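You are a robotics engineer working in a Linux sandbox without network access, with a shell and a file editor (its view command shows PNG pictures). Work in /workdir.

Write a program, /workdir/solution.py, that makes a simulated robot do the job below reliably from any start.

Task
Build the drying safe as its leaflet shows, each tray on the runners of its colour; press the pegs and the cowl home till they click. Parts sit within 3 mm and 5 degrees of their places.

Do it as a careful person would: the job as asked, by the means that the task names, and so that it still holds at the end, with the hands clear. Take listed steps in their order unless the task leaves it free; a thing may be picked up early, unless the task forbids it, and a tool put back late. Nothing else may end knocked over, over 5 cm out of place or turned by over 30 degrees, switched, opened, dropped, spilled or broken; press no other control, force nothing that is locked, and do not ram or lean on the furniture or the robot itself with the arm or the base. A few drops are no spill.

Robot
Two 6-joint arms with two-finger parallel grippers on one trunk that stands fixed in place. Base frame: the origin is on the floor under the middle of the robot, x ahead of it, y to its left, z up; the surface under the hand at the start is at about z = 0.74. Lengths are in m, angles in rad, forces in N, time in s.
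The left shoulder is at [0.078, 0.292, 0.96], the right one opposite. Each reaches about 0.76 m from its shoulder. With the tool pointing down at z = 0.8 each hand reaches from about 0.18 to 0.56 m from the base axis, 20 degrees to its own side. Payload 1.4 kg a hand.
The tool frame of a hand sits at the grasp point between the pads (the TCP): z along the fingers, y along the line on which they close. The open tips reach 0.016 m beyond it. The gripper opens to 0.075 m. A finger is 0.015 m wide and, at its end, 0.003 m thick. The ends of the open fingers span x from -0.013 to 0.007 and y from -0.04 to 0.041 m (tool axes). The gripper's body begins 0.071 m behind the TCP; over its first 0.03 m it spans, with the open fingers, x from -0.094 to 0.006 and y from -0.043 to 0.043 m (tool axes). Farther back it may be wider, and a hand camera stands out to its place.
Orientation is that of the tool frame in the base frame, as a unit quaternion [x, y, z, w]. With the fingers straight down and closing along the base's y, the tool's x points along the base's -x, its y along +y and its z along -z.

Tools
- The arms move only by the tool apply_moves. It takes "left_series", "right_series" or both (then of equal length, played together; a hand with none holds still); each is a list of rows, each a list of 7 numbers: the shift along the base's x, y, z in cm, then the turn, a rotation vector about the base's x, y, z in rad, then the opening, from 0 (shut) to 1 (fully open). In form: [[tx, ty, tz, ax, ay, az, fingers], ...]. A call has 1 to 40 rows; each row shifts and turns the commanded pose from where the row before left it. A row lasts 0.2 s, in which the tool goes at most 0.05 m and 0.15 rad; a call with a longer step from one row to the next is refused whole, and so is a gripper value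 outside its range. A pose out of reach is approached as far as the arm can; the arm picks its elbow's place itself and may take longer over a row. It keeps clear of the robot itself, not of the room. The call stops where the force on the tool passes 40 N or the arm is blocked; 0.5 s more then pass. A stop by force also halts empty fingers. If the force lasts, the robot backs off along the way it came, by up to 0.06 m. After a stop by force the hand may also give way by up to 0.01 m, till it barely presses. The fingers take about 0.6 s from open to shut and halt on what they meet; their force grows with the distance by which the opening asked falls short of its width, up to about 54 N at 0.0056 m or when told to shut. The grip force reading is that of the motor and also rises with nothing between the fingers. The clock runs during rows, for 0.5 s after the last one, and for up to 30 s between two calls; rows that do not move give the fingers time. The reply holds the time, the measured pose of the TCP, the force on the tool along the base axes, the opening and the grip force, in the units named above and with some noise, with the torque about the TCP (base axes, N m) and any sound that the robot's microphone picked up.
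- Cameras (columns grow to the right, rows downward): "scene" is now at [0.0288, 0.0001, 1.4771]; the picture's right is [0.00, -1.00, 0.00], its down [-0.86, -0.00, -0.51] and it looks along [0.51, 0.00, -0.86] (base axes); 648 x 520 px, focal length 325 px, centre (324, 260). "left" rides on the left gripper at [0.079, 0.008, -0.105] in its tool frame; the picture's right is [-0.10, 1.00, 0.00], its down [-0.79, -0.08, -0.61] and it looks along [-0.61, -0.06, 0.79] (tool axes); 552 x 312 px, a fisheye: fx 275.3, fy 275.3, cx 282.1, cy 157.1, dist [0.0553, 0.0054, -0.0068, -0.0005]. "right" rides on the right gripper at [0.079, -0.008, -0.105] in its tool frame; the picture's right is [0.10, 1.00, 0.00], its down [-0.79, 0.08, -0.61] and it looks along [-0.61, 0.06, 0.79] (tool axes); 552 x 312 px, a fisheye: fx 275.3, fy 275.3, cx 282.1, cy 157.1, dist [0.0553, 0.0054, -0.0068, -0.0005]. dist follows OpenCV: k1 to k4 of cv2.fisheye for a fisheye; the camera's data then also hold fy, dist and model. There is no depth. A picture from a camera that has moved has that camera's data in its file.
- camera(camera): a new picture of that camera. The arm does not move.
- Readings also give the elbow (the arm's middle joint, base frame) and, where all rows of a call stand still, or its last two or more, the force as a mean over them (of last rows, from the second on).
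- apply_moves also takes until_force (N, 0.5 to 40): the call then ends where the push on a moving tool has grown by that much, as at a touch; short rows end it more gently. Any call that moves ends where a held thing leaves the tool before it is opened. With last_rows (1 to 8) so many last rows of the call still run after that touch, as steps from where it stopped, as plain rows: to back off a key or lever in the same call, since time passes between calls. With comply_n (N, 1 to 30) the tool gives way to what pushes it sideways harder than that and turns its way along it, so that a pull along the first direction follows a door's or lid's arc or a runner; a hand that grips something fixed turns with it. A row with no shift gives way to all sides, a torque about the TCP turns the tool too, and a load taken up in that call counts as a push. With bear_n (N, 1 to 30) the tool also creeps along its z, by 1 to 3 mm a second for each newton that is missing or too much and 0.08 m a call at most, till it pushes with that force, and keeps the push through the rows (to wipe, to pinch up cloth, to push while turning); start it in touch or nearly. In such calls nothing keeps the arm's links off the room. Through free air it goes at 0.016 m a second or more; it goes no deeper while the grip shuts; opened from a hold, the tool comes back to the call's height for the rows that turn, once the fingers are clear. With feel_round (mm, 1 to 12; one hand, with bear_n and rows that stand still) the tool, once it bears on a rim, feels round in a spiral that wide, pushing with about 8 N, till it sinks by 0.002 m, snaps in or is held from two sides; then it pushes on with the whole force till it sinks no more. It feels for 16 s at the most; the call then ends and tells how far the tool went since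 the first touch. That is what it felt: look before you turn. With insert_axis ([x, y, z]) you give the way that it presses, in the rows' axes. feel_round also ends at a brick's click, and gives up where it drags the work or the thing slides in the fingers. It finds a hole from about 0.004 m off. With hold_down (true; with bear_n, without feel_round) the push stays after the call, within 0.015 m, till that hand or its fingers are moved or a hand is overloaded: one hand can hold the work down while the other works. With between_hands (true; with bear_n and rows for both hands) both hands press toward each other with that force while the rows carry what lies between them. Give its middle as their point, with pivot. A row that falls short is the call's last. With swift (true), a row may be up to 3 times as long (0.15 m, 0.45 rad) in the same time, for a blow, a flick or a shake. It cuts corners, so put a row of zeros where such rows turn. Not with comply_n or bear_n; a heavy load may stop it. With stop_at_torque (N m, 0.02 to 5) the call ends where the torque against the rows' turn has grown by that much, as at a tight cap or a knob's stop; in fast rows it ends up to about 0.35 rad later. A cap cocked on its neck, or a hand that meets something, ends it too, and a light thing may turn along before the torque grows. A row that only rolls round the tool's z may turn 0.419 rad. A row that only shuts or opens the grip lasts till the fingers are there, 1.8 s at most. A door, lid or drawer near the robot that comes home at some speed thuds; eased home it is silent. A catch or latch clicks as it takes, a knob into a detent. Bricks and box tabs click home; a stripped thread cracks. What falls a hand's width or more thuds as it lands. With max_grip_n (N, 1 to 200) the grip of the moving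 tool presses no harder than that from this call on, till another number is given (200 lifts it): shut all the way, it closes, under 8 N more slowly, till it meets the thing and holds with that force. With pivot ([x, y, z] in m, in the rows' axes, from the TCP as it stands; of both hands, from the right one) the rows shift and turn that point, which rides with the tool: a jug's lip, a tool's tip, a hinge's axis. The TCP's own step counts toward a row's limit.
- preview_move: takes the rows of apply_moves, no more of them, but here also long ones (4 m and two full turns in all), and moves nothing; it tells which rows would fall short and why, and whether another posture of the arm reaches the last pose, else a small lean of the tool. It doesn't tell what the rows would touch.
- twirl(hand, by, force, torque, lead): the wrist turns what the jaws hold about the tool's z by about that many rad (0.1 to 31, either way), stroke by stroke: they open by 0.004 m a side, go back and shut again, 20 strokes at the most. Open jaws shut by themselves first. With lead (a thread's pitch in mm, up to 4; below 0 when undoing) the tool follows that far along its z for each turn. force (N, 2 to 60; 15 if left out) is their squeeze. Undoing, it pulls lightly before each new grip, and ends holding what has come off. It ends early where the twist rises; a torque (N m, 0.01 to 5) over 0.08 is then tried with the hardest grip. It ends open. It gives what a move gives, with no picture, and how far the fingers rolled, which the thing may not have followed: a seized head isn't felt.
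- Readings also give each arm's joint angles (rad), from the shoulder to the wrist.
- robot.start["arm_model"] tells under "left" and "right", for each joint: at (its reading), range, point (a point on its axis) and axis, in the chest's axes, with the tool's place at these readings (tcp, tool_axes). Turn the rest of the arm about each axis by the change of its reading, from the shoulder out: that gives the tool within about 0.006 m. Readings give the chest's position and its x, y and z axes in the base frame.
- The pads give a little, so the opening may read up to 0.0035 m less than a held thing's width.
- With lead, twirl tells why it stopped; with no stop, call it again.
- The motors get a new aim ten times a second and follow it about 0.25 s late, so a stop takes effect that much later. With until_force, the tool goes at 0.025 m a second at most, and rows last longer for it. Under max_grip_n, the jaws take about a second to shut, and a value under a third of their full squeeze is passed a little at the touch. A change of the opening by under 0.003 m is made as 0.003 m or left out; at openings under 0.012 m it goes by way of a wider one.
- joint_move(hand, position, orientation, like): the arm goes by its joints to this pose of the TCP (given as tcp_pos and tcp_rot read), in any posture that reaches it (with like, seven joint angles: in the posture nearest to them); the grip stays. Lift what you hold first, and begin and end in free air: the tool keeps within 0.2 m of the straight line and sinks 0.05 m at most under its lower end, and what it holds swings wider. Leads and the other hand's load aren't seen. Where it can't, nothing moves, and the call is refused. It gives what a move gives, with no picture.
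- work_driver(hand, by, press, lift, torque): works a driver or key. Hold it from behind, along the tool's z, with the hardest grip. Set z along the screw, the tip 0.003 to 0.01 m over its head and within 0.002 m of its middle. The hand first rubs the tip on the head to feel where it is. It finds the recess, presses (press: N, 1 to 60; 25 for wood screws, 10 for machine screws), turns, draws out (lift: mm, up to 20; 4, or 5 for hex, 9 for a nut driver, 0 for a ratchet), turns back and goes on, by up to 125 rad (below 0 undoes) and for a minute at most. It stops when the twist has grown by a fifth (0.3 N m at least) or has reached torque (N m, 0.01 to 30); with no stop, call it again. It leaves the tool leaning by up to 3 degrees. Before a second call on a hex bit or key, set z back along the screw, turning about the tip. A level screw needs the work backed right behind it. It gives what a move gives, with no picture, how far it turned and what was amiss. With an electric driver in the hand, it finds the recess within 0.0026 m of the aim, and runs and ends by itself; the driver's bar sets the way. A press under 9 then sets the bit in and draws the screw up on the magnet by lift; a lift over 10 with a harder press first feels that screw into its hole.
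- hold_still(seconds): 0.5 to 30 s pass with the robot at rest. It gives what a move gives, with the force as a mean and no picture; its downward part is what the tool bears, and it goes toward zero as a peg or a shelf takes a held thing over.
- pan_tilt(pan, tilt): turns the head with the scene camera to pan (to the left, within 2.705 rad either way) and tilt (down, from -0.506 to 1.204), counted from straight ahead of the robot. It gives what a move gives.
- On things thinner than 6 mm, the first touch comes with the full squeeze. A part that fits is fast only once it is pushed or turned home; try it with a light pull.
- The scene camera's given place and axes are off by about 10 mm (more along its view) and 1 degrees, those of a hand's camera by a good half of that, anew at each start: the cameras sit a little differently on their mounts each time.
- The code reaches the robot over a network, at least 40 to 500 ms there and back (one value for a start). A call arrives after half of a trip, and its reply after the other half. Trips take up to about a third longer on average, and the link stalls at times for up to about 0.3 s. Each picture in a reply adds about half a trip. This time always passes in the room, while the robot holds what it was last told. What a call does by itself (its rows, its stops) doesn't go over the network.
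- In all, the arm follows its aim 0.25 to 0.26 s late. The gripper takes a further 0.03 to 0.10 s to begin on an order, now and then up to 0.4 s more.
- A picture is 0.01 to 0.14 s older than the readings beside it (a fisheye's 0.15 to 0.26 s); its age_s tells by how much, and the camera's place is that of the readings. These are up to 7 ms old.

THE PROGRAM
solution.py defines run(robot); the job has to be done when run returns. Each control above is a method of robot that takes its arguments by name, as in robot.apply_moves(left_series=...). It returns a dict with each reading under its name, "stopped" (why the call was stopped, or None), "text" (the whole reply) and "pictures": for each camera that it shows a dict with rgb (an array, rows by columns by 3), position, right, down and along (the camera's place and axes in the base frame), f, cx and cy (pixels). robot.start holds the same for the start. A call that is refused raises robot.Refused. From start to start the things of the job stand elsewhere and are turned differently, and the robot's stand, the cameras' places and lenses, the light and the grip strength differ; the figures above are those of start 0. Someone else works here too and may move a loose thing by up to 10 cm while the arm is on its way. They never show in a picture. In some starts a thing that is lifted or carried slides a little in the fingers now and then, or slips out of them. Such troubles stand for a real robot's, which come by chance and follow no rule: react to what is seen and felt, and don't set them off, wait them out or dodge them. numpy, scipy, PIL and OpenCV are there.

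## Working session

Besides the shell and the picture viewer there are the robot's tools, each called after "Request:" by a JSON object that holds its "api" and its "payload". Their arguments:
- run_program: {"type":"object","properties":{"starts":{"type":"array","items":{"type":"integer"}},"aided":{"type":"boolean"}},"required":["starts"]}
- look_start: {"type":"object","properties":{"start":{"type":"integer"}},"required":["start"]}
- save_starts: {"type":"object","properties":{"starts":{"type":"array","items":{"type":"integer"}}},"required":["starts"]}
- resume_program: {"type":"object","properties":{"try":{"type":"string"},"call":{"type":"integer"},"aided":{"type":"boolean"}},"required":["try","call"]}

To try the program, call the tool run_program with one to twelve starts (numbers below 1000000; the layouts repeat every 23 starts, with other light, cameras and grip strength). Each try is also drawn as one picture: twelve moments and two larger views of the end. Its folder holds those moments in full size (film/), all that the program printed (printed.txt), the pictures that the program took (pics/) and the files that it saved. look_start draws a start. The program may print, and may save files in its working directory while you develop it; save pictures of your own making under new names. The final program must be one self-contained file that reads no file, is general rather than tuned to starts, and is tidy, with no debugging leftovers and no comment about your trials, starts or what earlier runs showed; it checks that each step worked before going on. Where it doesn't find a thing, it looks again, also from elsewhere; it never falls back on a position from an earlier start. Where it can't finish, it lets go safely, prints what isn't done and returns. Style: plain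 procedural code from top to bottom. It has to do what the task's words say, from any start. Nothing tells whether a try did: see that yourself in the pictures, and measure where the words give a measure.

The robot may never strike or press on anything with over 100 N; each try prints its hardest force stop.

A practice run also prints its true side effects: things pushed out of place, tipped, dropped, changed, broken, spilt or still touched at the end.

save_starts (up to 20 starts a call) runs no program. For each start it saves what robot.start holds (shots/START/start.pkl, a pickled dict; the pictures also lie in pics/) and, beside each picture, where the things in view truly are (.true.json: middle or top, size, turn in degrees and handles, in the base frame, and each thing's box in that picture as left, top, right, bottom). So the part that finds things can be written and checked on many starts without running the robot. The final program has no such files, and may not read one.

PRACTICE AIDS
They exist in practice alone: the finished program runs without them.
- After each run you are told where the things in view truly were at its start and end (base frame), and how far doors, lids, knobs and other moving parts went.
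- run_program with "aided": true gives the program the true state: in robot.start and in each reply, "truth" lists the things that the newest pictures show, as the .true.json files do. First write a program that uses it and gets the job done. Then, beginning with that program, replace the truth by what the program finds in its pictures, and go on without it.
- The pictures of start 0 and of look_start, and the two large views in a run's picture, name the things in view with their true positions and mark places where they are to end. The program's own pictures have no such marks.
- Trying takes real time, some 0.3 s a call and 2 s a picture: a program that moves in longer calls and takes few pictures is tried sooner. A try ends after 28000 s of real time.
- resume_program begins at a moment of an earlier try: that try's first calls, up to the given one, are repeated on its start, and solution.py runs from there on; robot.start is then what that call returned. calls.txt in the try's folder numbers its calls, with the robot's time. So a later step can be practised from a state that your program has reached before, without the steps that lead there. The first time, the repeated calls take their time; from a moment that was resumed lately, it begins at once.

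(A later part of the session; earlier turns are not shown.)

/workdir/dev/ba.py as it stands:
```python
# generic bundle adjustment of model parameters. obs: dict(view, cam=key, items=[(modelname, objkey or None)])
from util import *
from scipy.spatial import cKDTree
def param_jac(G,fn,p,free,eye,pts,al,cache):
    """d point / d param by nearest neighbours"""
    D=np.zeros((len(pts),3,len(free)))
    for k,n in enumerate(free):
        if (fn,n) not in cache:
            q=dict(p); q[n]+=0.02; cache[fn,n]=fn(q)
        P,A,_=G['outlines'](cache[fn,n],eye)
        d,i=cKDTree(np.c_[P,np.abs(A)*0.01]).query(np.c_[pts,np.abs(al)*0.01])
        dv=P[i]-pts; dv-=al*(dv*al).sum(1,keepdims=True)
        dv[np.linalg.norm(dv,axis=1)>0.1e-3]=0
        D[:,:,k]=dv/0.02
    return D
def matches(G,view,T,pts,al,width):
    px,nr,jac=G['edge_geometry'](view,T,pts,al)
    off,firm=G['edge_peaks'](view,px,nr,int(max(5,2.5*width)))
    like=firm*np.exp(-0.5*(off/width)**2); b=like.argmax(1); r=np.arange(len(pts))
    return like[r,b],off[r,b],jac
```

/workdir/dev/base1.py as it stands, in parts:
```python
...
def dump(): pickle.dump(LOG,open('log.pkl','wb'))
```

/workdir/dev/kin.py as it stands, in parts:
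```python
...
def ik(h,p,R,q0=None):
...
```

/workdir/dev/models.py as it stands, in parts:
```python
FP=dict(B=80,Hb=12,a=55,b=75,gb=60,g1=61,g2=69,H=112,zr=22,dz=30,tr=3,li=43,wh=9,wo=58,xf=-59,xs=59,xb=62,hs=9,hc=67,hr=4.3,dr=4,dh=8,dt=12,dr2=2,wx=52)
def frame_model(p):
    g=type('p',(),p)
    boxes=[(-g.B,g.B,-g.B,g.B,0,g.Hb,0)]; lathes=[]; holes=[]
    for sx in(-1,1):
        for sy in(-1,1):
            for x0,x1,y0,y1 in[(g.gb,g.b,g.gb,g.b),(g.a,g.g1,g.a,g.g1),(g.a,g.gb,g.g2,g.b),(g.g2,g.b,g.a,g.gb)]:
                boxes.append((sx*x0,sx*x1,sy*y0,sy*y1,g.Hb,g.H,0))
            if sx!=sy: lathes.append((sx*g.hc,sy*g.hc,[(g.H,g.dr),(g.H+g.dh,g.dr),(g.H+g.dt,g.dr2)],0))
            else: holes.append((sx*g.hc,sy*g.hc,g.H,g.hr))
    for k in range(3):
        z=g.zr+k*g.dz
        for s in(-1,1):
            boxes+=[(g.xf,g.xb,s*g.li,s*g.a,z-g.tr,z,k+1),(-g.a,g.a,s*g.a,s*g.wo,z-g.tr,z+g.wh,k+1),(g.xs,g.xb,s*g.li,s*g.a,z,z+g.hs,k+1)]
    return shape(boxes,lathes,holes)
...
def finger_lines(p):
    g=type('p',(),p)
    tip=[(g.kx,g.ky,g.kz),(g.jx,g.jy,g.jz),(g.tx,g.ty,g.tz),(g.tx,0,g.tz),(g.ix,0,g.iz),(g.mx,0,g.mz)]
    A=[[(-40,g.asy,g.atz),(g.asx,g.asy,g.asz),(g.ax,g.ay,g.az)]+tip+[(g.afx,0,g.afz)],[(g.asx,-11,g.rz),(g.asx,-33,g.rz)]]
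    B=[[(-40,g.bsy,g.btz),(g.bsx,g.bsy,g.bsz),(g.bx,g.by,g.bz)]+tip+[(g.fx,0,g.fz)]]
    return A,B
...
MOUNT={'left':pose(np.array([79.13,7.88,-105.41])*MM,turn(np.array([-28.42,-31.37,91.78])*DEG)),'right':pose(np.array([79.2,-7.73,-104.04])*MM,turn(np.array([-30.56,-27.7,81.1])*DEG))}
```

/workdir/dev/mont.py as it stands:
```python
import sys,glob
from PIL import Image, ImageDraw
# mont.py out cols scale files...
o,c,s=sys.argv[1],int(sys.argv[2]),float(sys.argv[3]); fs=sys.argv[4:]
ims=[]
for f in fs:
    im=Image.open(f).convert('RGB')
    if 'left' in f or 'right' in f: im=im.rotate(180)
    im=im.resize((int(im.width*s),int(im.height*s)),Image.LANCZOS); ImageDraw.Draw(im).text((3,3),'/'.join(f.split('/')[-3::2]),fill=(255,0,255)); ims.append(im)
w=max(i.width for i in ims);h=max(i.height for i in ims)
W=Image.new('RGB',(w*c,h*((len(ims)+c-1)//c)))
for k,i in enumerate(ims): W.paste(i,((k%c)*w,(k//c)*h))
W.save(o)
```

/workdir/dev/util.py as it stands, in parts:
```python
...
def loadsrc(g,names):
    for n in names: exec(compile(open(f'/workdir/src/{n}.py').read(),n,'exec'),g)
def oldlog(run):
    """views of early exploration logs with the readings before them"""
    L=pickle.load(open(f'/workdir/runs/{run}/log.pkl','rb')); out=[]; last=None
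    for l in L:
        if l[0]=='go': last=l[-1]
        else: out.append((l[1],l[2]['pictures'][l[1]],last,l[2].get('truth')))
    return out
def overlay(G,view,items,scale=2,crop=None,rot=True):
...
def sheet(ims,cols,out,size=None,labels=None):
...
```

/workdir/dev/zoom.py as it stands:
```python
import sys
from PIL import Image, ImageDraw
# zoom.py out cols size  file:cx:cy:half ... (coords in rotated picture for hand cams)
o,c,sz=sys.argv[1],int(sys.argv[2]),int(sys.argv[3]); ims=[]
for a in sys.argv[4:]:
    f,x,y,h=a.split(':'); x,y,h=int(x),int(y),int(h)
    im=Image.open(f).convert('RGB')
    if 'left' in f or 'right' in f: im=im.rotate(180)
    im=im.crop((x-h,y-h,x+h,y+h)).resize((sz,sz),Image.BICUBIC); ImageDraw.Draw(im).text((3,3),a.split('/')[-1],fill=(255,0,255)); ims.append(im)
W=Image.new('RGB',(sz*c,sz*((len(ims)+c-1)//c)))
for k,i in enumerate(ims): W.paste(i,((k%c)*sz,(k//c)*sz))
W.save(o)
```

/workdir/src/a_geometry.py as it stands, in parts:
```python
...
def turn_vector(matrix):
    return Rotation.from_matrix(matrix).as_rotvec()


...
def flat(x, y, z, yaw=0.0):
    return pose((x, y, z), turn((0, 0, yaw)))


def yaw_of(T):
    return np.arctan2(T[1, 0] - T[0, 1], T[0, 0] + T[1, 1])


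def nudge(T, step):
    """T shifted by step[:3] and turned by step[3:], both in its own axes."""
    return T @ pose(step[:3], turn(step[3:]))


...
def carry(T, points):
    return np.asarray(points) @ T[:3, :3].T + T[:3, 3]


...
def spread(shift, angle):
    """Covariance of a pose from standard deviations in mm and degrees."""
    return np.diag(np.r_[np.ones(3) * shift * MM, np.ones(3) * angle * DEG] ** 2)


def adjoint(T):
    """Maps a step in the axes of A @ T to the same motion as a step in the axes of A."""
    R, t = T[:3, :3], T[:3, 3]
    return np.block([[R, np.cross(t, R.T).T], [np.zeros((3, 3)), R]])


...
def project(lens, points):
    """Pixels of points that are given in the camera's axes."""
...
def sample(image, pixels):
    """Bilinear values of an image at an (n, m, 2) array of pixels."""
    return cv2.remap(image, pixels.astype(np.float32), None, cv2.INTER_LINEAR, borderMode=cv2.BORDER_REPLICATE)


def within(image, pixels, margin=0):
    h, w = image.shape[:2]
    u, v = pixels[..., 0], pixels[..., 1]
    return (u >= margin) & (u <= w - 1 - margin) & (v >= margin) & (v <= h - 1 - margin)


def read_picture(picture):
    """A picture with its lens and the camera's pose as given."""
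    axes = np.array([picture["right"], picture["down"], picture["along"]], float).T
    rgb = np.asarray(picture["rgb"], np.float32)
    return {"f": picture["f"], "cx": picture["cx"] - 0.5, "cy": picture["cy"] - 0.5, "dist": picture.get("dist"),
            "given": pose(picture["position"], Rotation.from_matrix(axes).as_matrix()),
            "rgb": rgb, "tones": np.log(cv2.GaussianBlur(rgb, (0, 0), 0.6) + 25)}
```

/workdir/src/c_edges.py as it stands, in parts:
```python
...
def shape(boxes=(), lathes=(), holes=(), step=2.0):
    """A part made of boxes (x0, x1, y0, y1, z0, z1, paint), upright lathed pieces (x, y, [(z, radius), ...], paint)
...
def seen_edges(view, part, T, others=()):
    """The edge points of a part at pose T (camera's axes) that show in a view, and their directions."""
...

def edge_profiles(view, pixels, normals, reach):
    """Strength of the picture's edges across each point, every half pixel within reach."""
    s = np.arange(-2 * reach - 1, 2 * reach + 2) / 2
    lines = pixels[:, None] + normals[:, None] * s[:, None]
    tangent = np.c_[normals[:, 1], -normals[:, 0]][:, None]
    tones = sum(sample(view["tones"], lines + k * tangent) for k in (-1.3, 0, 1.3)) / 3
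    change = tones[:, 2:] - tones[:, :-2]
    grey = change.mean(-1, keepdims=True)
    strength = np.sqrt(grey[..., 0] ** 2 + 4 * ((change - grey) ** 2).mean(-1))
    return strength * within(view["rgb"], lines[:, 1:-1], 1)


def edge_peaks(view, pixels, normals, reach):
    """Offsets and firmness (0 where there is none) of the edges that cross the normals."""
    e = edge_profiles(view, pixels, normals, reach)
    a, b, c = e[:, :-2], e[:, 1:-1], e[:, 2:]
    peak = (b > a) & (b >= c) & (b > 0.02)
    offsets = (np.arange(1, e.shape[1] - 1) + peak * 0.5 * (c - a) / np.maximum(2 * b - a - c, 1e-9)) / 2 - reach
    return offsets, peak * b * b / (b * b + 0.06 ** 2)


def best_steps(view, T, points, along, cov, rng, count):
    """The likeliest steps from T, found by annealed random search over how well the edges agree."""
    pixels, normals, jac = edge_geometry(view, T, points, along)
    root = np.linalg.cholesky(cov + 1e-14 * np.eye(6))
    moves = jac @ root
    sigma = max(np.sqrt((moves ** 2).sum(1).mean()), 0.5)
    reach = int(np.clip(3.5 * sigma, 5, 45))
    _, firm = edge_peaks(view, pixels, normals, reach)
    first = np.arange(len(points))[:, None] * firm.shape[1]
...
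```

View /workdir/out/a.png

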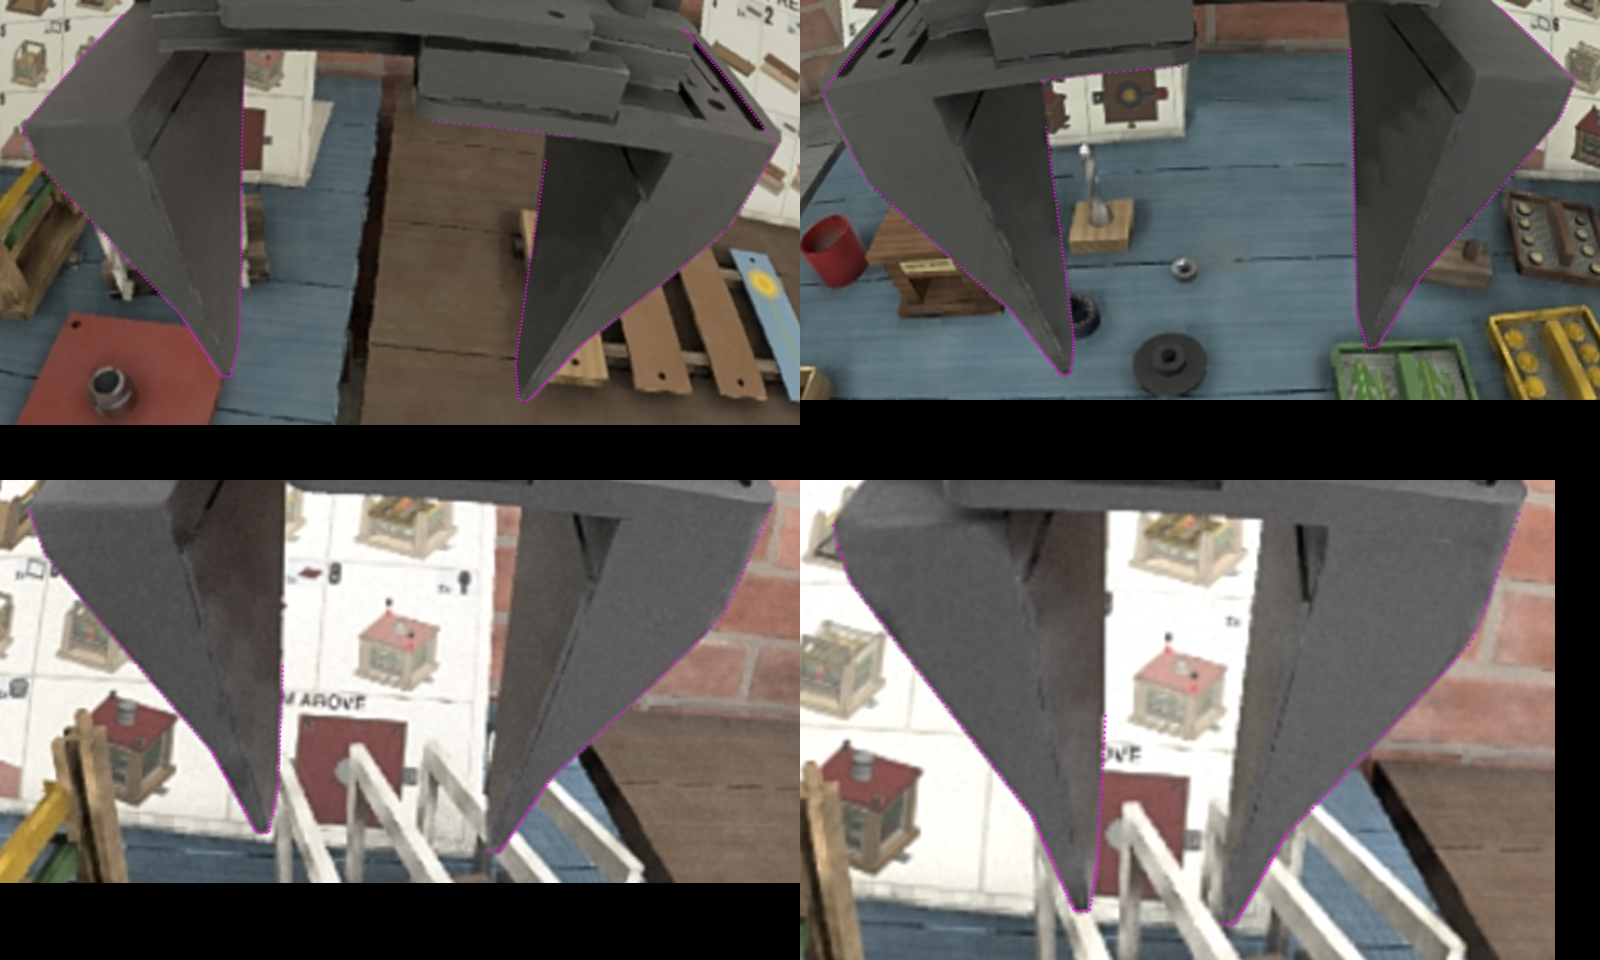

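```bash
cd /workdir
cd runs/006_start0/pics; python3 /workdir/dev/mont.py /workdir/out/b.png 3 0.8 046_right.png 051_right.png 054_right.png 059_right.png 061_right.png 063_right.png;  python3 /workdir/dev/zoom.py /workdir/out/a.png 4 380 ../../005_start0/pics/076_left.png:288:258:55 ../../005_start0/pics/071_left.png:330:230:35 ../../004_start0/pics/036_right.png:280:230:40 ../../005_start0/pics/014_right.png:460:200:70
```

```text
(no output)
```

View /workdir/out/a.png

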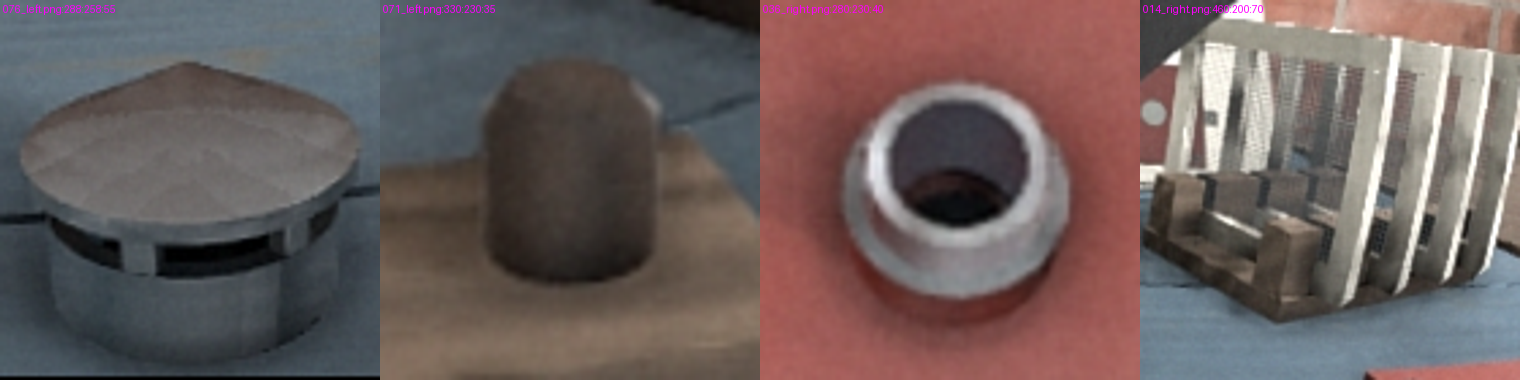

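View /workdir/out/b.png

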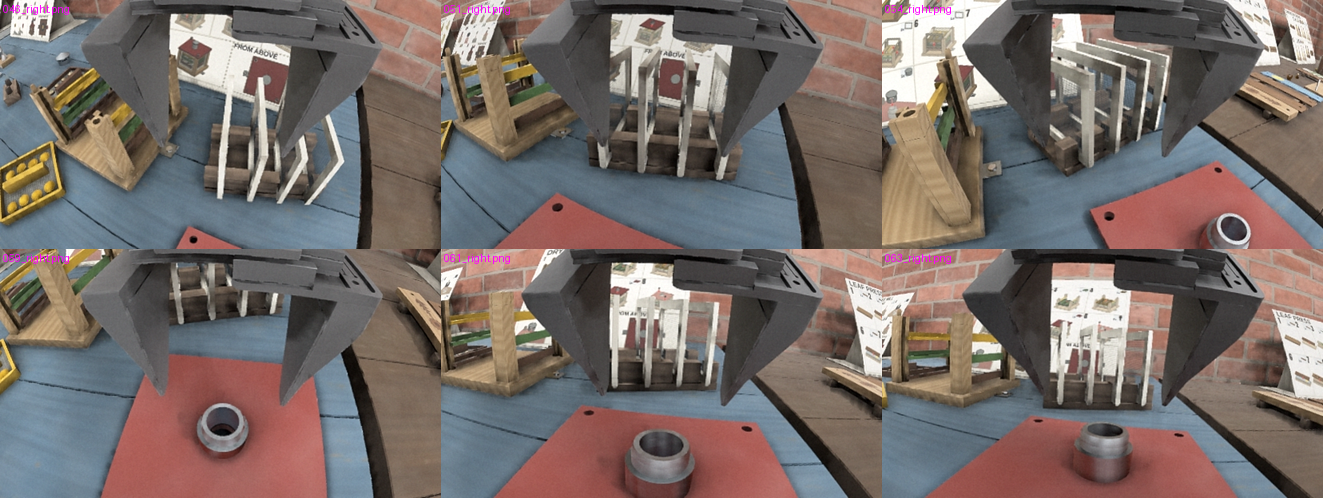

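```bash
cd /workdir/dev; cat >> models.py <<'E'
TP=dict(L=58,W=54,t=4,h=12,fl=2,bl=40,bw=5,bh=23)
def tray_model(p):
    g=type('p',(),p)
    return shape([(-g.L,g.L,-g.W,g.W,0,g.fl,4),(-g.bl,g.bl,-g.bw,g.bw,g.fl,g.bh,1)]+[b for s in(-1,1) for b in[(-g.L,g.L,s*g.W,s*(g.W-g.t),0,g.h,1),(s*g.L,s*(g.L-g.t),-g.W,g.W,0,g.h,1)]])
SP=dict(L=59,t=3,H=99,rw=10,rt=12,rb=10)
def screen_model(p):
    g=type('p',(),p)
    return shape([(-g.L,g.L,-g.t,g.t,0,g.rb,1),(-g.L,g.L,-g.t,g.t,g.H-g.rt,g.H,1)]+[(s*g.L,s*(g.L-g.rw),-g.t,g.t,0,g.H,1) for s in(-1,1)])
RP=dict(B=80,t=6,hc=67,hr=4.5,r1=17,z1=24,r2=14,z2=32,r3=13,H=34,ri=11)
def roof_model(p):
    g=type('p',(),p)
    return shape([(-g.B,g.B,-g.B,g.B,0,g.t,1)],[(0,0,[(g.t,g.r1),(g.z1,g.r1),(g.z1+.01,g.r2),(g.z2,g.r2),(g.H,g.r3)],2)],[(a*g.hc,b*g.hc,g.t,g.hr) for a in(-1,1) for b in(-1,1)]+[(0,0,g.H,g.ri)])
CP=dict(r1=17.5,z1=16,z2=20,z3=22,R=21,H=30)
def cowl_model(p):
    g=type('p',(),p)
    return shape([],[(0,0,[(0,g.r1),(g.z1,g.r1),(g.z2-.01,g.r1),(g.z2,g.R),(g.z3,g.R),(g.H,0.1)],2)])
PP=dict(rs=4,z0=3,r0=2.5,z1=20,R=8,z2=33,r2=5,H=36)
def peg_model(p):
    g=type('p',(),p)
    return shape([],[(0,0,[(0,g.r0),(g.z0,g.rs),(g.z1-.01,g.rs),(g.z1,g.R),(g.z2,g.R),(g.H,g.r2)],2)],step=1.5)
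BP=dict(L=20,W=42.5,H=22)
def block_model(p):
    g=type('p',(),p)
    return shape([(-g.L,g.L,-g.W,g.W,0,g.H,1)])
NP=dict(L=45,W=75,t=10,x0=28,x1=44,H=36,sl=4)
def stand_model(p):
    g=type('p',(),p); ys=[-g.W]+[c+s*g.sl for c in(-54,-18,18,54) for s in(-1,1)]+[g.W]
    return shape([(-g.L,g.L,-g.W,g.W,0,g.t,1)]+[(s*g.x0,s*g.x1,ys[2*i],ys[2*i+1],g.t,g.H,1) for s in(-1,1) for i in range(5)])
def hand_mask(view,h,M,opening,p):
    A,B=finger_lines(p); m=1 if h=='left' else -1; mask=np.zeros(view['rgb'].shape[:2],np.uint8)
    def fill(P):
        P=np.array(P,float)*MM; P=np.vstack([a+(b-a)*np.linspace(0,1,6)[:,None] for a,b in zip(P,np.roll(P,1,0))]) 
        cv2.fillPoly(mask,[np.round(project(view,carry(inv(M),P))).astype(np.int32)],1)
    for s,l in((m,A[0]),(-m,B[0])):
        l=np.array(l+[(-55,0,-55)],float); l=(l+[0,opening*500,0])*[1,s,1]; fill(l)
        fill((np.array([(6.3,0,16),(6.3,2.6,16),(6.3,7.3,-11),(6.3,24,-50),(6.3,25,-66),(6.3,0,-66)])+[0,opening*500,0])*[1,s,1])
    fill((np.array([(4,25,-61),(4,-37,-61),(4,-37,-85),(4,25,-85)])+[0,opening*500,0])*[1,m,1]); fill([(4,42,-70),(4,-42,-70),(4,-42,-95),(4,42,-95)])
    return cv2.dilate(mask,np.ones((7,7),np.uint8))>0
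E
cat > t5.py <<'E'
from ba import *
G=globals(); loadsrc(G,['a_geometry','c_edges']); exec(open('/workdir/dev/models.py').read())
gp,TF=pickle.load(open('/workdir/out/fing.pkl','rb'))
models={'frame':(frame_model,dict(FP)),'tray':(tray_model,dict(TP)),'screen':(screen_model,dict(SP)),'roof':(roof_model,dict(RP)),'cowl':(cowl_model,dict(CP)),'peg':(peg_model,dict(PP)),'block':(block_model,dict(BP)),'stand':(stand_model,dict(NP))}
fixed={'tray':['L','W','bh'],'screen':['L','t','H'],'roof':['B','H'],'cowl':['R','H'],'peg':['R','H','rs','z0','r0','z1'],'block':['L','W','H'],'stand':['L','W','H'],'frame':[]}
objs=[('frame',.52,-.055,.74,0),('tray',.577,.158,.74,10),('tray',.353,.312,.74,-23),('tray',.37,.026,.74,-30),('roof',.357,-.304,.74,-1),('cowl',.648,.286,.74,0),('peg',.494,.338,.742,0),('peg',.477,.294,.742,0),('block',.485,.316,.74,-21),('stand',.554,-.279,.74,17)]+[('screen',x,y,.75,17) for x,y in((.538,-.227),(.549,-.261),(.56,-.296),(.57,-.33))]
O0=[flat(x,y,z,a*DEG) for _,x,y,z,a in objs]; O=[o.copy() for o in O0]
views=[]
for run in('005_start0','006_start0'):
    for c,p,r,_ in oldlog(run):
        if c=='scene': continue
        v=read_picture(p); M=inv(TF[0,c]); v['hidden']=hand_mask(v,c,M,r[c+'_opening'],gp); v['hand']=c; v['r']=r; v['run']=run
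        v['tool']=v['given']@inv(MOUNT[c]); v['guess']=v['tool']@M; views.append(v)
if os.path.exists('/workdir/out/ba.pkl'):
    P,O,C=pickle.load(open('/workdir/out/ba.pkl','rb'))
    for k in models: models[k][1].update({a:b for a,b in P[k].items() if a in models[k][1]})
else: C=[None]*len(views)
def build(): return {k:f(p) for k,(f,p) in models.items()}
def quality(v,cam,S,idx):
    w=[]
    for j in idx:
        pts,al=seen_edges(v,S[objs[j][0]],inv(cam)@O[j])
        if len(pts): w.append(matches(G,v,inv(cam)@O[j],pts,al,1.5)[0])
    return np.concatenate(w) if w else np.zeros(1)
def init():
    S=build()
    for i,v in enumerate(views):
        cands=[v['guess']]+([C[i]] if C[i] is not None else [])
        if C[i] is None or quality(v,C[i],S,range(5)).mean()<0.45:
          for j in range(5):
            T=inv(v['guess'])@O[j]; A=adjoint(inv(T)@inv(TF[0,v['hand']])@np.eye(4)*0+inv(O[j])@v['tool'])
            f=fit(v,S[objs[j][0]],T,A@spread(6,2)@A.T)
            if f and f['count']>200: cands.append(O[j]@inv(f['pose']))
        q=[quality(v,c,S,range(len(objs))) for c in cands]; k=np.argmax([x.mean() for x in q]); C[i]=cands[k]; v['q']=q[k].mean(); v['n']=len(q[k])
def iterate(width):
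    S=build(); free={k:[n for n in p if n not in fixed[k]] for k,(f,p) in models.items()}
    n=6*len(views)+6*len(objs); po={}
    for k in free: po[k]=n; n+=len(free[k])
    H=np.zeros((n,n)); b=np.zeros(n); cache={}
    for i,v in enumerate(views):
        Ts=[inv(C[i])@o for o in O]; ws=[]
        for j,(name,*_) in enumerate(objs):
            if norm(Ts[j][:3,3])>0.42: continue
            near=[(S[objs[k][0]],Ts[k]) for k in range(len(objs)) if k!=j and norm(O[k][:3,3]-O[j][:3,3])<0.25]
            pts,al=seen_edges(v,S[name],Ts[j],near)
            if len(pts)<10: continue
            w,r,jac=matches(G,v,Ts[j],pts,al,width); ws.append(w)
            if v['q']<0.3: continue
            Jp=np.einsum('na,nak->nk',jac[:,:3],param_jac(G,*models[name],free[name],inv(Ts[j])[:3,3],pts,al,cache))
            Jf=np.c_[-jac@adjoint(inv(Ts[j])),jac,Jp]; idx=np.r_[6*i+np.arange(6),6*len(views)+6*j+np.arange(6),po[name]+np.arange(len(free[name]))].astype(int)
            H[np.ix_(idx,idx)]+=(Jf.T*w)@Jf; b[idx]+=(Jf.T*w)@r
        if ws and width<1.6: v['q']=np.concatenate(ws).mean()
        H[6*i:6*i+6,6*i:6*i+6]+=inv(spread(3,1))
    for j in range(len(objs)):
        Wt=inv(spread([0.05,0.05,0.01],[0.02,0.02,0.05]) if j else spread([10,10,0.01],[0.01,0.01,5])); s=slice(6*len(views)+6*j,6*len(views)+6*j+6); H[s,s]+=Wt; b[s]+=Wt@gap(O[j],O0[j])
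    m=6*len(views)+6*len(objs); H[m:,m:]+=np.eye(n-m)*3
    x=np.linalg.solve(H,b)*1.3
    for i in range(len(views)): C[i]=nudge(C[i],x[6*i:6*i+6])
    for j in range(len(objs)): O[j]=nudge(O[j],x[6*len(views)+6*j:][:6])
    for k in free:
        for a,nm in enumerate(free[k]): models[k][1][nm]+=x[po[k]+a]
if __name__=='__main__':
    for a in sys.argv[1:]:
        k,rest=a.split('.',1); nm,val=rest.split('='); models[k][1][nm]=float(val)
    init(); print(np.array([v['q'] for v in views]))
    for w in (3,2.5,2,2,1.5,1.5,1.2,1.2,1,1,1): iterate(w)
    print(np.array([v['q'] for v in views]))
    for k,(f,p) in models.items(): print(k,{a:round(float(b),1) for a,b in p.items()})
    print(O[0][:3,3]*1000,yaw_of(O[0])/DEG)
    pickle.dump(({k:p for k,(f,p) in models.items()},O,C),open('/workdir/out/ba.pkl','wb'))
E
time python3 t5.py
```

```text
[0.5  0.53 0.46 0.48 0.5  0.51 0.48 0.56 0.58 0.56 0.55 0.37 0.   0.   0.   0.   0.   0.   0.58 0.45 0.47 0.6  0.49 0.43 0.52 0.51 0.49 0.19 0.59 0.58 0.56 0.38 0.56
 0.53 0.53 0.53 0.49 0.52 0.47 0.51 0.54 0.57 0.51 0.46 0.46 0.48 0.44 0.47 0.49 0.52 0.55 0.54 0.5  0.53 0.55 0.51 0.51 0.6  0.54 0.56 0.51 0.51 0.53 0.57 0.6  0.57
 0.64 0.68 0.5  0.53 0.48 0.43 0.56 0.56 0.57 0.57 0.58 0.66 0.6  0.61]
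[0.52 0.58 0.63 0.65 0.67 0.68 0.52 0.5  0.46 0.51 0.52 0.85 0.   0.   0.   0.   0.   0.   0.66 0.75 0.68 0.67 0.53 0.59 0.43 0.67 0.7  0.15 0.76 0.62 0.48 0.35 0.68
 0.64 0.66 0.57 0.57 0.52 0.44 0.64 0.49 0.58 0.51 0.63 0.65 0.68 0.66 0.67 0.64 0.63 0.68 0.65 0.69 0.7  0.65 0.67 0.67 0.63 0.47 0.53 0.46 0.7  0.66 0.61 0.63 0.56
 0.76 0.73 0.68 0.67 0.61 0.38 0.74 0.74 0.73 0.74 0.74 0.83 0.64 0.64]
frame {'B': 82.2, 'Hb': 14.3, 'a': 54.7, 'b': 74.4, 'gb': 59.4, 'g1': 62.7, 'g2': 69.0, 'H': 113.7, 'zr': 24.3, 'dz': 30.0, 'tr': 4.6, 'li': 44.7, 'wh': 7.0, 'wo': 59.8, 'xf': -59.8, 'xs': 59.9, 'xb': 60.7, 'hs': 6.5, 'hc': 67.2, 'hr': 3.1, 'dr': 3.6, 'dh': 5.1, 'dt': 11.3, 'dr2': 3.7, 'wx': 52.0}
tray {'L': 58.0, 'W': 54.0, 't': 5.1, 'h': 12.6, 'fl': 0.2, 'bl': 39.6, 'bw': 5.9, 'bh': 23.0}
screen {'L': 59.0, 't': 3.0, 'H': 99.0, 'rw': 11.0, 'rt': 12.0, 'rb': 11.8}
roof {'B': 80.0, 't': 7.8, 'hc': 67.4, 'hr': 3.9, 'r1': 18.0, 'z1': 23.6, 'r2': 14.0, 'z2': 33.9, 'r3': 13.9, 'H': 34.0, 'ri': 10.6}
cowl {'r1': 18.6, 'z1': 16.8, 'z2': 19.8, 'z3': 19.8, 'R': 21.0, 'H': 30.0}
peg {'rs': 4.0, 'z0': 3.0, 'r0': 2.5, 'z1': 20.0, 'R': 8.0, 'z2': 30.1, 'r2': 5.4, 'H': 36.0}
block {'L': 20.0, 'W': 42.5, 'H': 22.0}
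stand {'L': 45.0, 'W': 75.0, 't': 9.7, 'x0': 27.2, 'x1': 42.7, 'H': 36.0, 'sl': 3.6}
[524.2  -51.38 740.03] 0.1384452706075206
real	3m8.241s
user	4m31.329s
sys	0m0.996s
```

```bash
cd /workdir/dev; export OMP_NUM_THREADS=1 OPENBLAS_NUM_THREADS=1; time python3 t5.py frame.xb=62.5 frame.g2=70 frame.g1=62 frame.hr=4 frame.dr2=2.5 frame.dr=3.8 tray.fl=1.5 cowl.z3=22 | tail -10; cat > t6.py <<'E'
from t5 import *
S=build(); ims=[]
for i in map(int,sys.argv[1:]):
    v=views[i]; ims.append(overlay(G,v,[(S[o[0]],inv(C[i])@O[j]) for j,o in enumerate(objs)],5,crop=1))
sheet(ims,2,'/workdir/out/a.png',(850,700))
E
python3 t6.py 36 43 41 4
```

```text
 0.76 0.73 0.69 0.67 0.74 0.38 0.74 0.74 0.74 0.75 0.74 0.83 0.65 0.71]
frame {'B': 82.9, 'Hb': 13.1, 'a': 55.1, 'b': 75.1, 'gb': 59.9, 'g1': 63.0, 'g2': 69.4, 'H': 113.7, 'zr': 23.5, 'dz': 30.1, 'tr': 4.7, 'li': 45.1, 'wh': 7.0, 'wo': 60.2, 'xf': -59.9, 'xs': 59.8, 'xb': 59.9, 'hs': 6.6, 'hc': 67.7, 'hr': 3.7, 'dr': 3.6, 'dh': 0.2, 'dt': 10.5, 'dr2': 3.7, 'wx': 52.0}
tray {'L': 58.0, 'W': 54.0, 't': 5.1, 'h': 12.7, 'fl': 0.2, 'bl': 39.4, 'bw': 5.8, 'bh': 23.0}
screen {'L': 59.0, 't': 3.0, 'H': 99.0, 'rw': 10.9, 'rt': 12.0, 'rb': 11.8}
roof {'B': 80.0, 't': 7.6, 'hc': 67.5, 'hr': 3.9, 'r1': 18.0, 'z1': 23.6, 'r2': 14.0, 'z2': 33.9, 'r3': 13.9, 'H': 34.0, 'ri': 10.5}
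cowl {'r1': 18.4, 'z1': 16.6, 'z2': 20.1, 'z3': 20.3, 'R': 21.0, 'H': 30.0}
peg {'rs': 4.0, 'z0': 3.0, 'r0': 2.5, 'z1': 20.0, 'R': 8.0, 'z2': 29.8, 'r2': 5.4, 'H': 36.0}
block {'L': 20.0, 'W': 42.5, 'H': 22.0}
stand {'L': 45.0, 'W': 75.0, 't': 9.6, 'x0': 27.3, 'x1': 42.7, 'H': 36.0, 'sl': 3.6}
[527.02 -50.26 740.04] -0.11476970607669505
real	2m21.072s
user	2m20.035s
sys	0m0.771s
```

View /workdir/out/a.png

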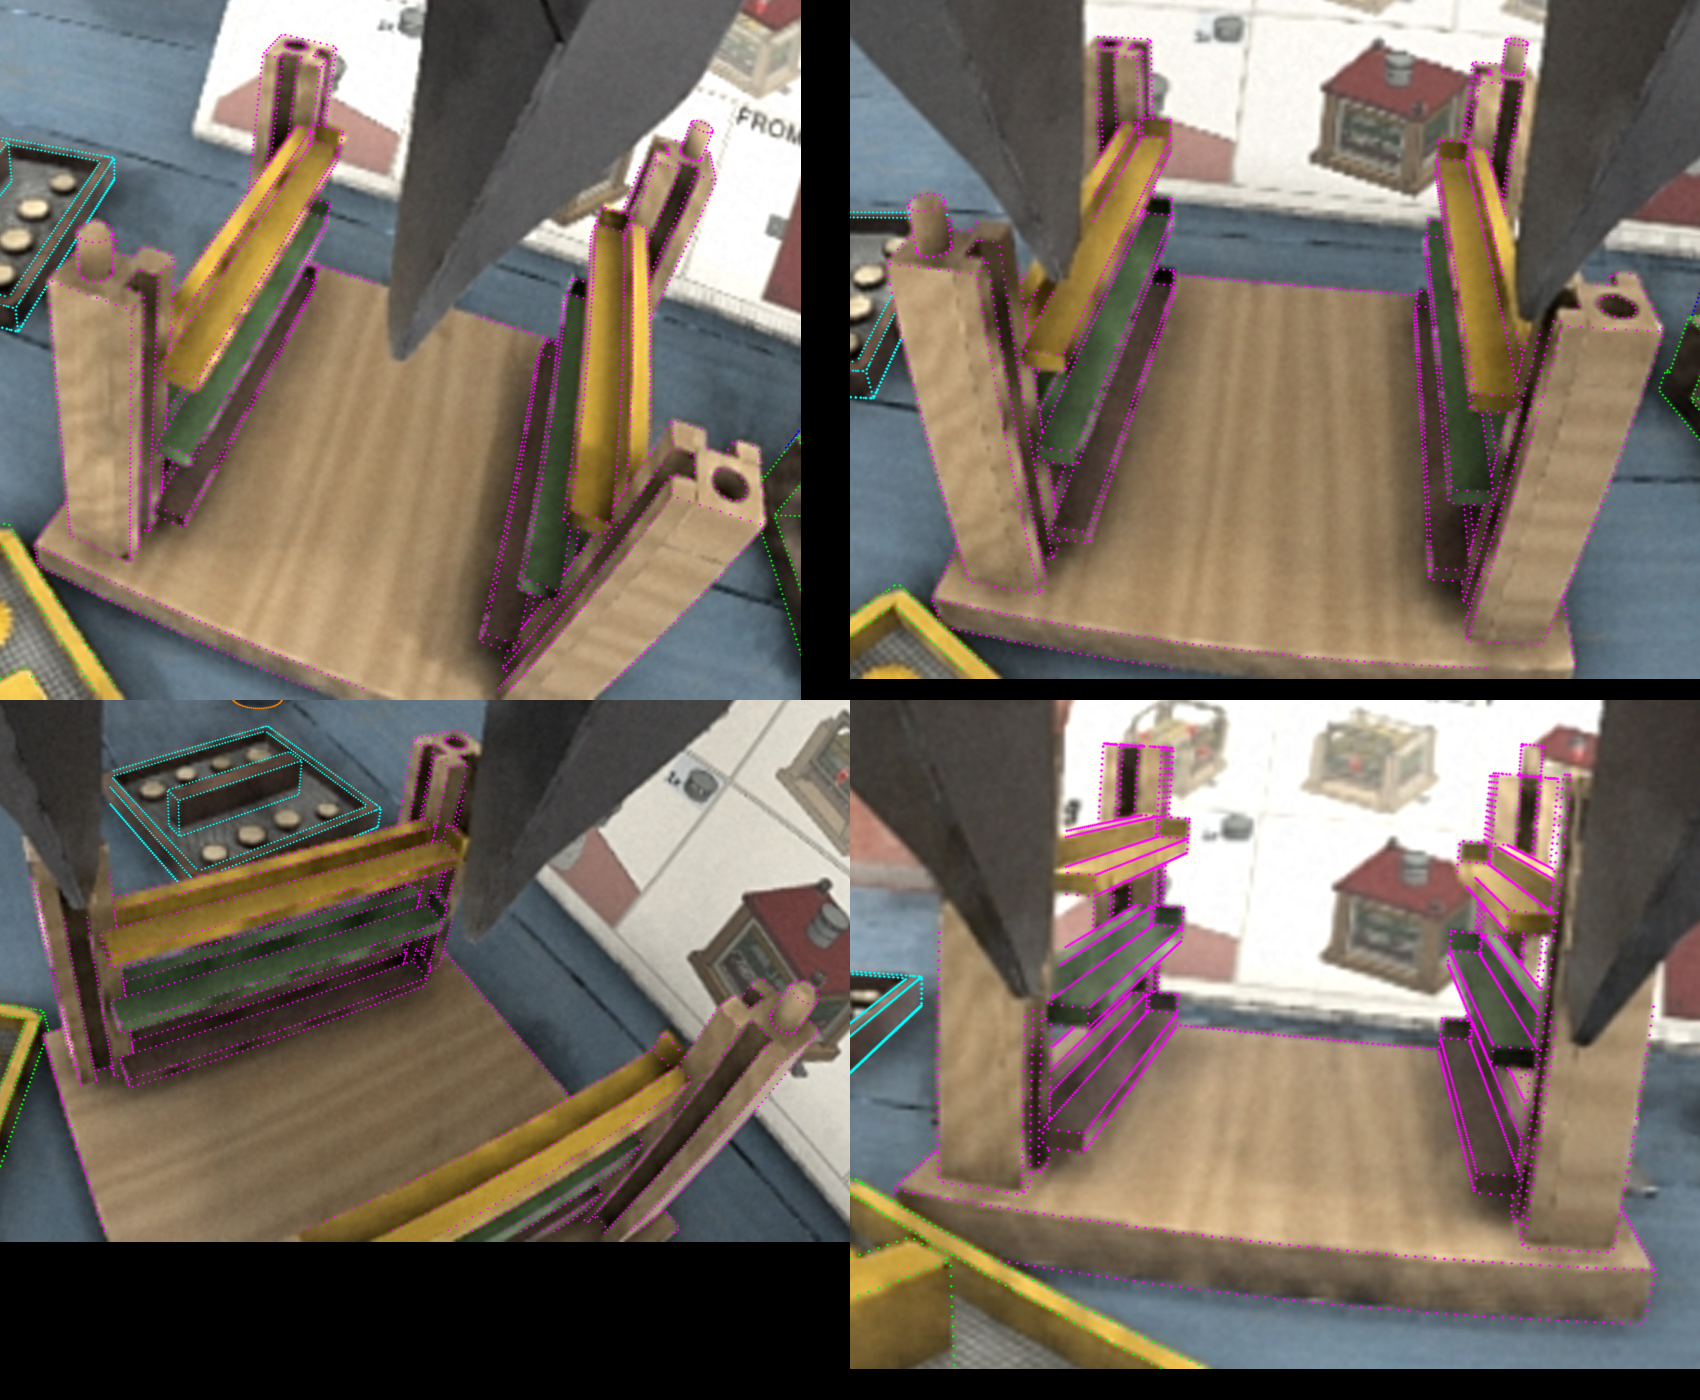

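```bash
cd /workdir/dev; export OMP_NUM_THREADS=1 OPENBLAS_NUM_THREADS=1; python3 - <<'E'
s=open('/workdir/src/c_edges.py').read()
a=s.index('def edge_profiles'); b=s.index('def best_steps')
s=s[:a]+'''def edge_peaks(view, pixels, normals, reach):
    """Offsets and firmness (0 where there is none) of the picture's edges along each normal, every half pixel."""
    s = np.arange(-2 * reach - 1, 2 * reach + 2) / 2
    lines = pixels[:, None] + normals[:, None] * s[:, None]
    tangent = np.c_[normals[:, 1], -normals[:, 0]][:, None]
    tones = sum(sample(view["soft"], lines + k * tangent) for k in (-1.3, 0, 1.3)) / 3
    change = tones[:, 2:] - tones[:, :-2]
    grey = change.mean(-1, keepdims=True)
    e = np.sqrt(grey[..., 0] ** 2 + 3 * ((change - grey) ** 2).mean(-1))
    a, b, c = e[:, :-2], e[:, 1:-1], e[:, 2:]
    contrast = b / (tones[:, 2:-2].mean(-1) + 30)
    peak = (b > a) & (b >= c) & (contrast > 0.018) & within(view["rgb"], lines[:, 2:-2], 2)
    offsets = s[2:-2] + peak * 0.25 * (c - a) / np.maximum(2 * b - a - c, 1e-9)
    return offsets, peak * contrast ** 2 / (contrast ** 2 + 0.055 ** 2)


'''+s[b:]
open('/workdir/src/c_edges.py','w').write(s)
s=open('/workdir/src/a_geometry.py').read()
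s=s.replace('"tones": np.log(cv2.GaussianBlur(rgb, (0, 0), 0.6) + 25)','"soft": cv2.GaussianBlur(rgb, (0, 0), 0.6)')
open('/workdir/src/a_geometry.py','w').write(s)
s=open('models.py').read()
s=s.replace("(g.xf,g.xb,s*g.li","(-g.xs,g.xs,s*g.li").replace("(g.xs,g.xb,s*g.li,s*g.a,z,z+g.hs,k+1)","(g.xs,g.xs+2,s*g.li,s*g.a,z-g.tr,z+g.hs,k+1)").replace("s*g.a,s*g.wo","s*g.a,s*g.gb")
s=s.replace("[(g.H,g.dr),(g.H+g.dh,g.dr),(g.H+g.dt,g.dr2)]","[(g.H,g.dr),(g.H+g.dt-2.5,g.dr),(g.H+g.dt,g.dr-1.5)]").replace("(g.z2,g.r2),(g.H,g.r3)]","(g.H,g.r2)]")
open('models.py','w').write(s)
s=open('t5.py').read()
s=s.replace("'frame':[]}","'frame':['xf','xb','wo','dh','dr2','wx']}").replace("    for w in (3,2.5,2,2,1.5,1.5,1.2,1.2,1,1,1): iterate(w)","    for w in (2,1.5,1.2,1.2,1,1,1,1,1,1,1,1,1,1): iterate(w); print(O[0][:3,3]*1000,round(models['frame'][1]['b'],2),end=' ')")
s=s.replace("print(np.array([v['q'] for v in views]))","print(np.mean([v['q'] for v in views]))")
open('t5.py','w').write(s)
E
time python3 t5.py frame.dt=12 cowl.z3=22
```

```text
0.6183735931027468
[527.05 -50.28 740.05] 75.05 [527.04 -50.29 740.04] 75.05 [527.03 -50.28 740.04] 75.05 [527.02 -50.27 740.04] 75.05 [527.01 -50.27 740.04] 75.04 [527.01 -50.27 740.04] 75.05 [527.02 -50.27 740.04] 75.05 [527.02 -50.28 740.04] 75.05 [527.02 -50.27 740.04] 75.04 [527.02 -50.27 740.04] 75.05 [527.02 -50.27 740.04] 75.05 [527.02 -50.27 740.04] 75.05 [527.02 -50.27 740.04] 75.05 [527.03 -50.27 740.04] 75.05 0.6370985829830348
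frame {'B': 82.7, 'Hb': 13.1, 'a': 55.1, 'b': 75.0, 'gb': 60.1, 'g1': 62.7, 'g2': 69.6, 'H': 113.8, 'zr': 23.6, 'dz': 30.1, 'tr': 4.7, 'li': 45.1, 'wh': 7.1, 'wo': 60.2, 'xf': -59.9, 'xs': 59.8, 'xb': 59.9, 'hs': 6.9, 'hc': 67.7, 'hr': 4.0, 'dr': 3.8, 'dh': 0.2, 'dt': 11.6, 'dr2': 3.7, 'wx': 52.0}
tray {'L': 58.0, 'W': 54.0, 't': 4.9, 'h': 12.8, 'fl': 0.1, 'bl': 39.6, 'bw': 5.7, 'bh': 23.0}
screen {'L': 59.0, 't': 3.0, 'H': 99.0, 'rw': 10.9, 'rt': 11.9, 'rb': 11.8}
roof {'B': 80.0, 't': 7.7, 'hc': 67.5, 'hr': 4.2, 'r1': 18.0, 'z1': 23.7, 'r2': 13.9, 'z2': 33.9, 'r3': 13.9, 'H': 34.0, 'ri': 10.8}
cowl {'r1': 18.4, 'z1': 17.4, 'z2': 20.5, 'z3': 20.5, 'R': 21.0, 'H': 30.0}
peg {'rs': 4.0, 'z0': 3.0, 'r0': 2.5, 'z1': 20.0, 'R': 8.0, 'z2': 30.4, 'r2': 5.5, 'H': 36.0}
block {'L': 20.0, 'W': 42.5, 'H': 22.0}
stand {'L': 45.0, 'W': 75.0, 't': 9.8, 'x0': 27.3, 'x1': 42.7, 'H': 36.0, 'sl': 3.6}
[527.03 -50.27 740.04] -0.12853207400370592
real	2m10.637s
user	2m10.266s
sys	0m0.328s
```

```bash
cd /workdir
cd dev; cat > t7.py <<'E'
from t5 import *
import kin
from scipy.optimize import least_squares
D={'left':[],'right':[]}
for v,c in zip(views,C):
    S=None
    if v['n' if 0 else 'hand'] and c is not None: D[v['hand']].append((v,c))
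S=build()
out={}
for h in D:
    M=inv(TF[0,h]); rows=[]
    for v,c in D[h]:
        w=quality(v,c,S,range(len(objs)))
        if w.mean()<0.5 or len(w)<1000: continue
        q=np.array(v['r'][h+'_joint angles'])[kin.J]; q=kin.ik(h,v['tool'][:3,3],v['tool'][:3,:3],q)[0]
        tt=c@inv(M); e=np.r_[(tt-v['tool'])[:3,3]*1000,turn_vector(tt[:3,:3]@v['tool'][:3,:3].T)/DEG]
        qt=kin.ik(h,tt[:3,3],tt[:3,:3],q)[0]; rows.append((q,tt,v['run'],v['r']))
        if len(rows)%3==0: print(h[0],q,'e',e,'dq',np.round((qt-q)*1000).astype(int))
    out[h]=rows
pickle.dump(out,open('/workdir/out/arm.pkl','wb'))
E
python3 t7.py
```

```text
l [-0.05  0.63  1.71  0.39  1.4  -0.37] e [-1.51 -0.28  5.1  -0.2  -2.    1.31] dq [  0 -39  53 -53   5  23]
l [0.71 0.62 1.6  0.57 1.63 0.17] e [-2.11 -4.43  3.67 -1.44 -1.94  1.35] dq [ 13 -33  47 -53  16  33]
l [ 0.4   0.64  1.61  0.28  0.93 -0.66] e [-5.7  -4.54  6.87 -1.07 -0.85  0.85] dq [ 13 -40  54 -57   7  36]
l [0.69 0.73 1.55 0.7  1.6  0.17] e [-1.34 -5.23  1.94 -1.17 -2.08  1.31] dq [ 14 -30  44 -54  14  35]
l [-0.06  0.32  2.21  0.47  1.67  0.62] e [ 0.99 -0.39  3.41  0.15 -2.8   1.13] dq [  1 -43  44 -48   3  20]
l [0.29 0.89 1.17 0.76 1.73 0.45] e [-0.55 -2.44  4.11 -0.7  -2.53  1.48] dq [  6 -48  79 -72  12  30]
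l [0.13 0.32 1.76 0.89 1.59 0.14] e [-0.27 -0.84  3.66 -0.22 -2.62  1.5 ] dq [  3 -45  45 -45   8  28]
l [ 0.73  0.75  1.01  1.21  1.52 -0.3 ] e [-1.95 -4.77  2.1  -1.09 -1.91  1.37] dq [ 13 -39  58 -59  15  35]
r [0.58 0.64 1.29 0.92 1.75 0.55] e [-0.81 -0.27  1.    0.1  -0.39  0.78] dq [  1 -12  17 -14  -2 -13]
r [0.7  0.33 1.65 0.82 1.85 0.65] e [-2.57  1.48  2.04  0.12 -0.4   1.08] dq [  8 -13  11  -8  -1 -12]
r [ 0.47  1.03  0.49  1.52  1.51 -0.81] e [-0.36  4.93 15.62 -2.02 -1.73  1.26] dq [  25   66 -194   16   46   -2]
r [-0.13  0.54  1.47  0.62  1.41 -0.09] e [-1.14  0.2   3.22 -0.19 -0.69  0.87] dq [ -1 -16  14  -9  -6 -15]
r [-0.28  0.11  2.53 -0.11  1.46  0.05] e [-1.27  0.5   2.91 -0.27 -0.8   0.9 ] dq [ -3 -20  14  -7 -10 -16]
r [0.54 0.84 1.02 1.27 1.58 0.53] e [ 0.45  0.41  0.86  0.41 -0.65  0.72] dq [  1 -13  18 -18   0 -11]
r [0.67 0.78 1.14 0.81 1.7  0.29] e [-0.46 -0.84  0.64 -0.04 -0.35  0.75] dq [  0 -10  17 -13  -1 -14]
r [ 0.46  0.87  0.96  0.78  1.54 -0.05] e [ 7.01 -2.71  1.38  0.05  0.68  1.84] dq [-15  47 -94  59 -29 -38]
r [0.61 0.55 1.53 0.7  1.81 0.57] e [-0.87 -0.31  1.28  0.06 -0.34  0.73] dq [  1 -11  13 -11  -2 -12]
r [0.68 0.55 1.97 0.05 1.99 0.55] e [-2.48  0.62  1.69 -0.16 -0.29  1.05] dq [  5 -12  15 -12  -3 -16]
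r [ 0.14  0.62  1.31  1.13  1.56 -0.16] e [-0.28  0.14  1.68  0.31 -0.77  0.71] dq [  0 -17  19 -16  -5 -12]
r [0.21 0.42 1.92 0.54 1.8  0.7 ] e [-0.82 -0.13  2.21  0.19 -0.54  0.71] dq [ -1 -15  14 -12  -5 -13]
r [-0.    0.21  2.51 -0.19  1.57 -0.  ] e [-1.01 -0.09  2.79 -0.19 -0.74  0.83] dq [ -2 -18  14  -9  -6 -15]
r [-0.34  0.11  1.71  1.32  1.58 -0.34] e [ 0.48 -0.01  2.11  0.24 -0.98  0.79] dq [ -3 -13   3  -5 -10 -17]
```

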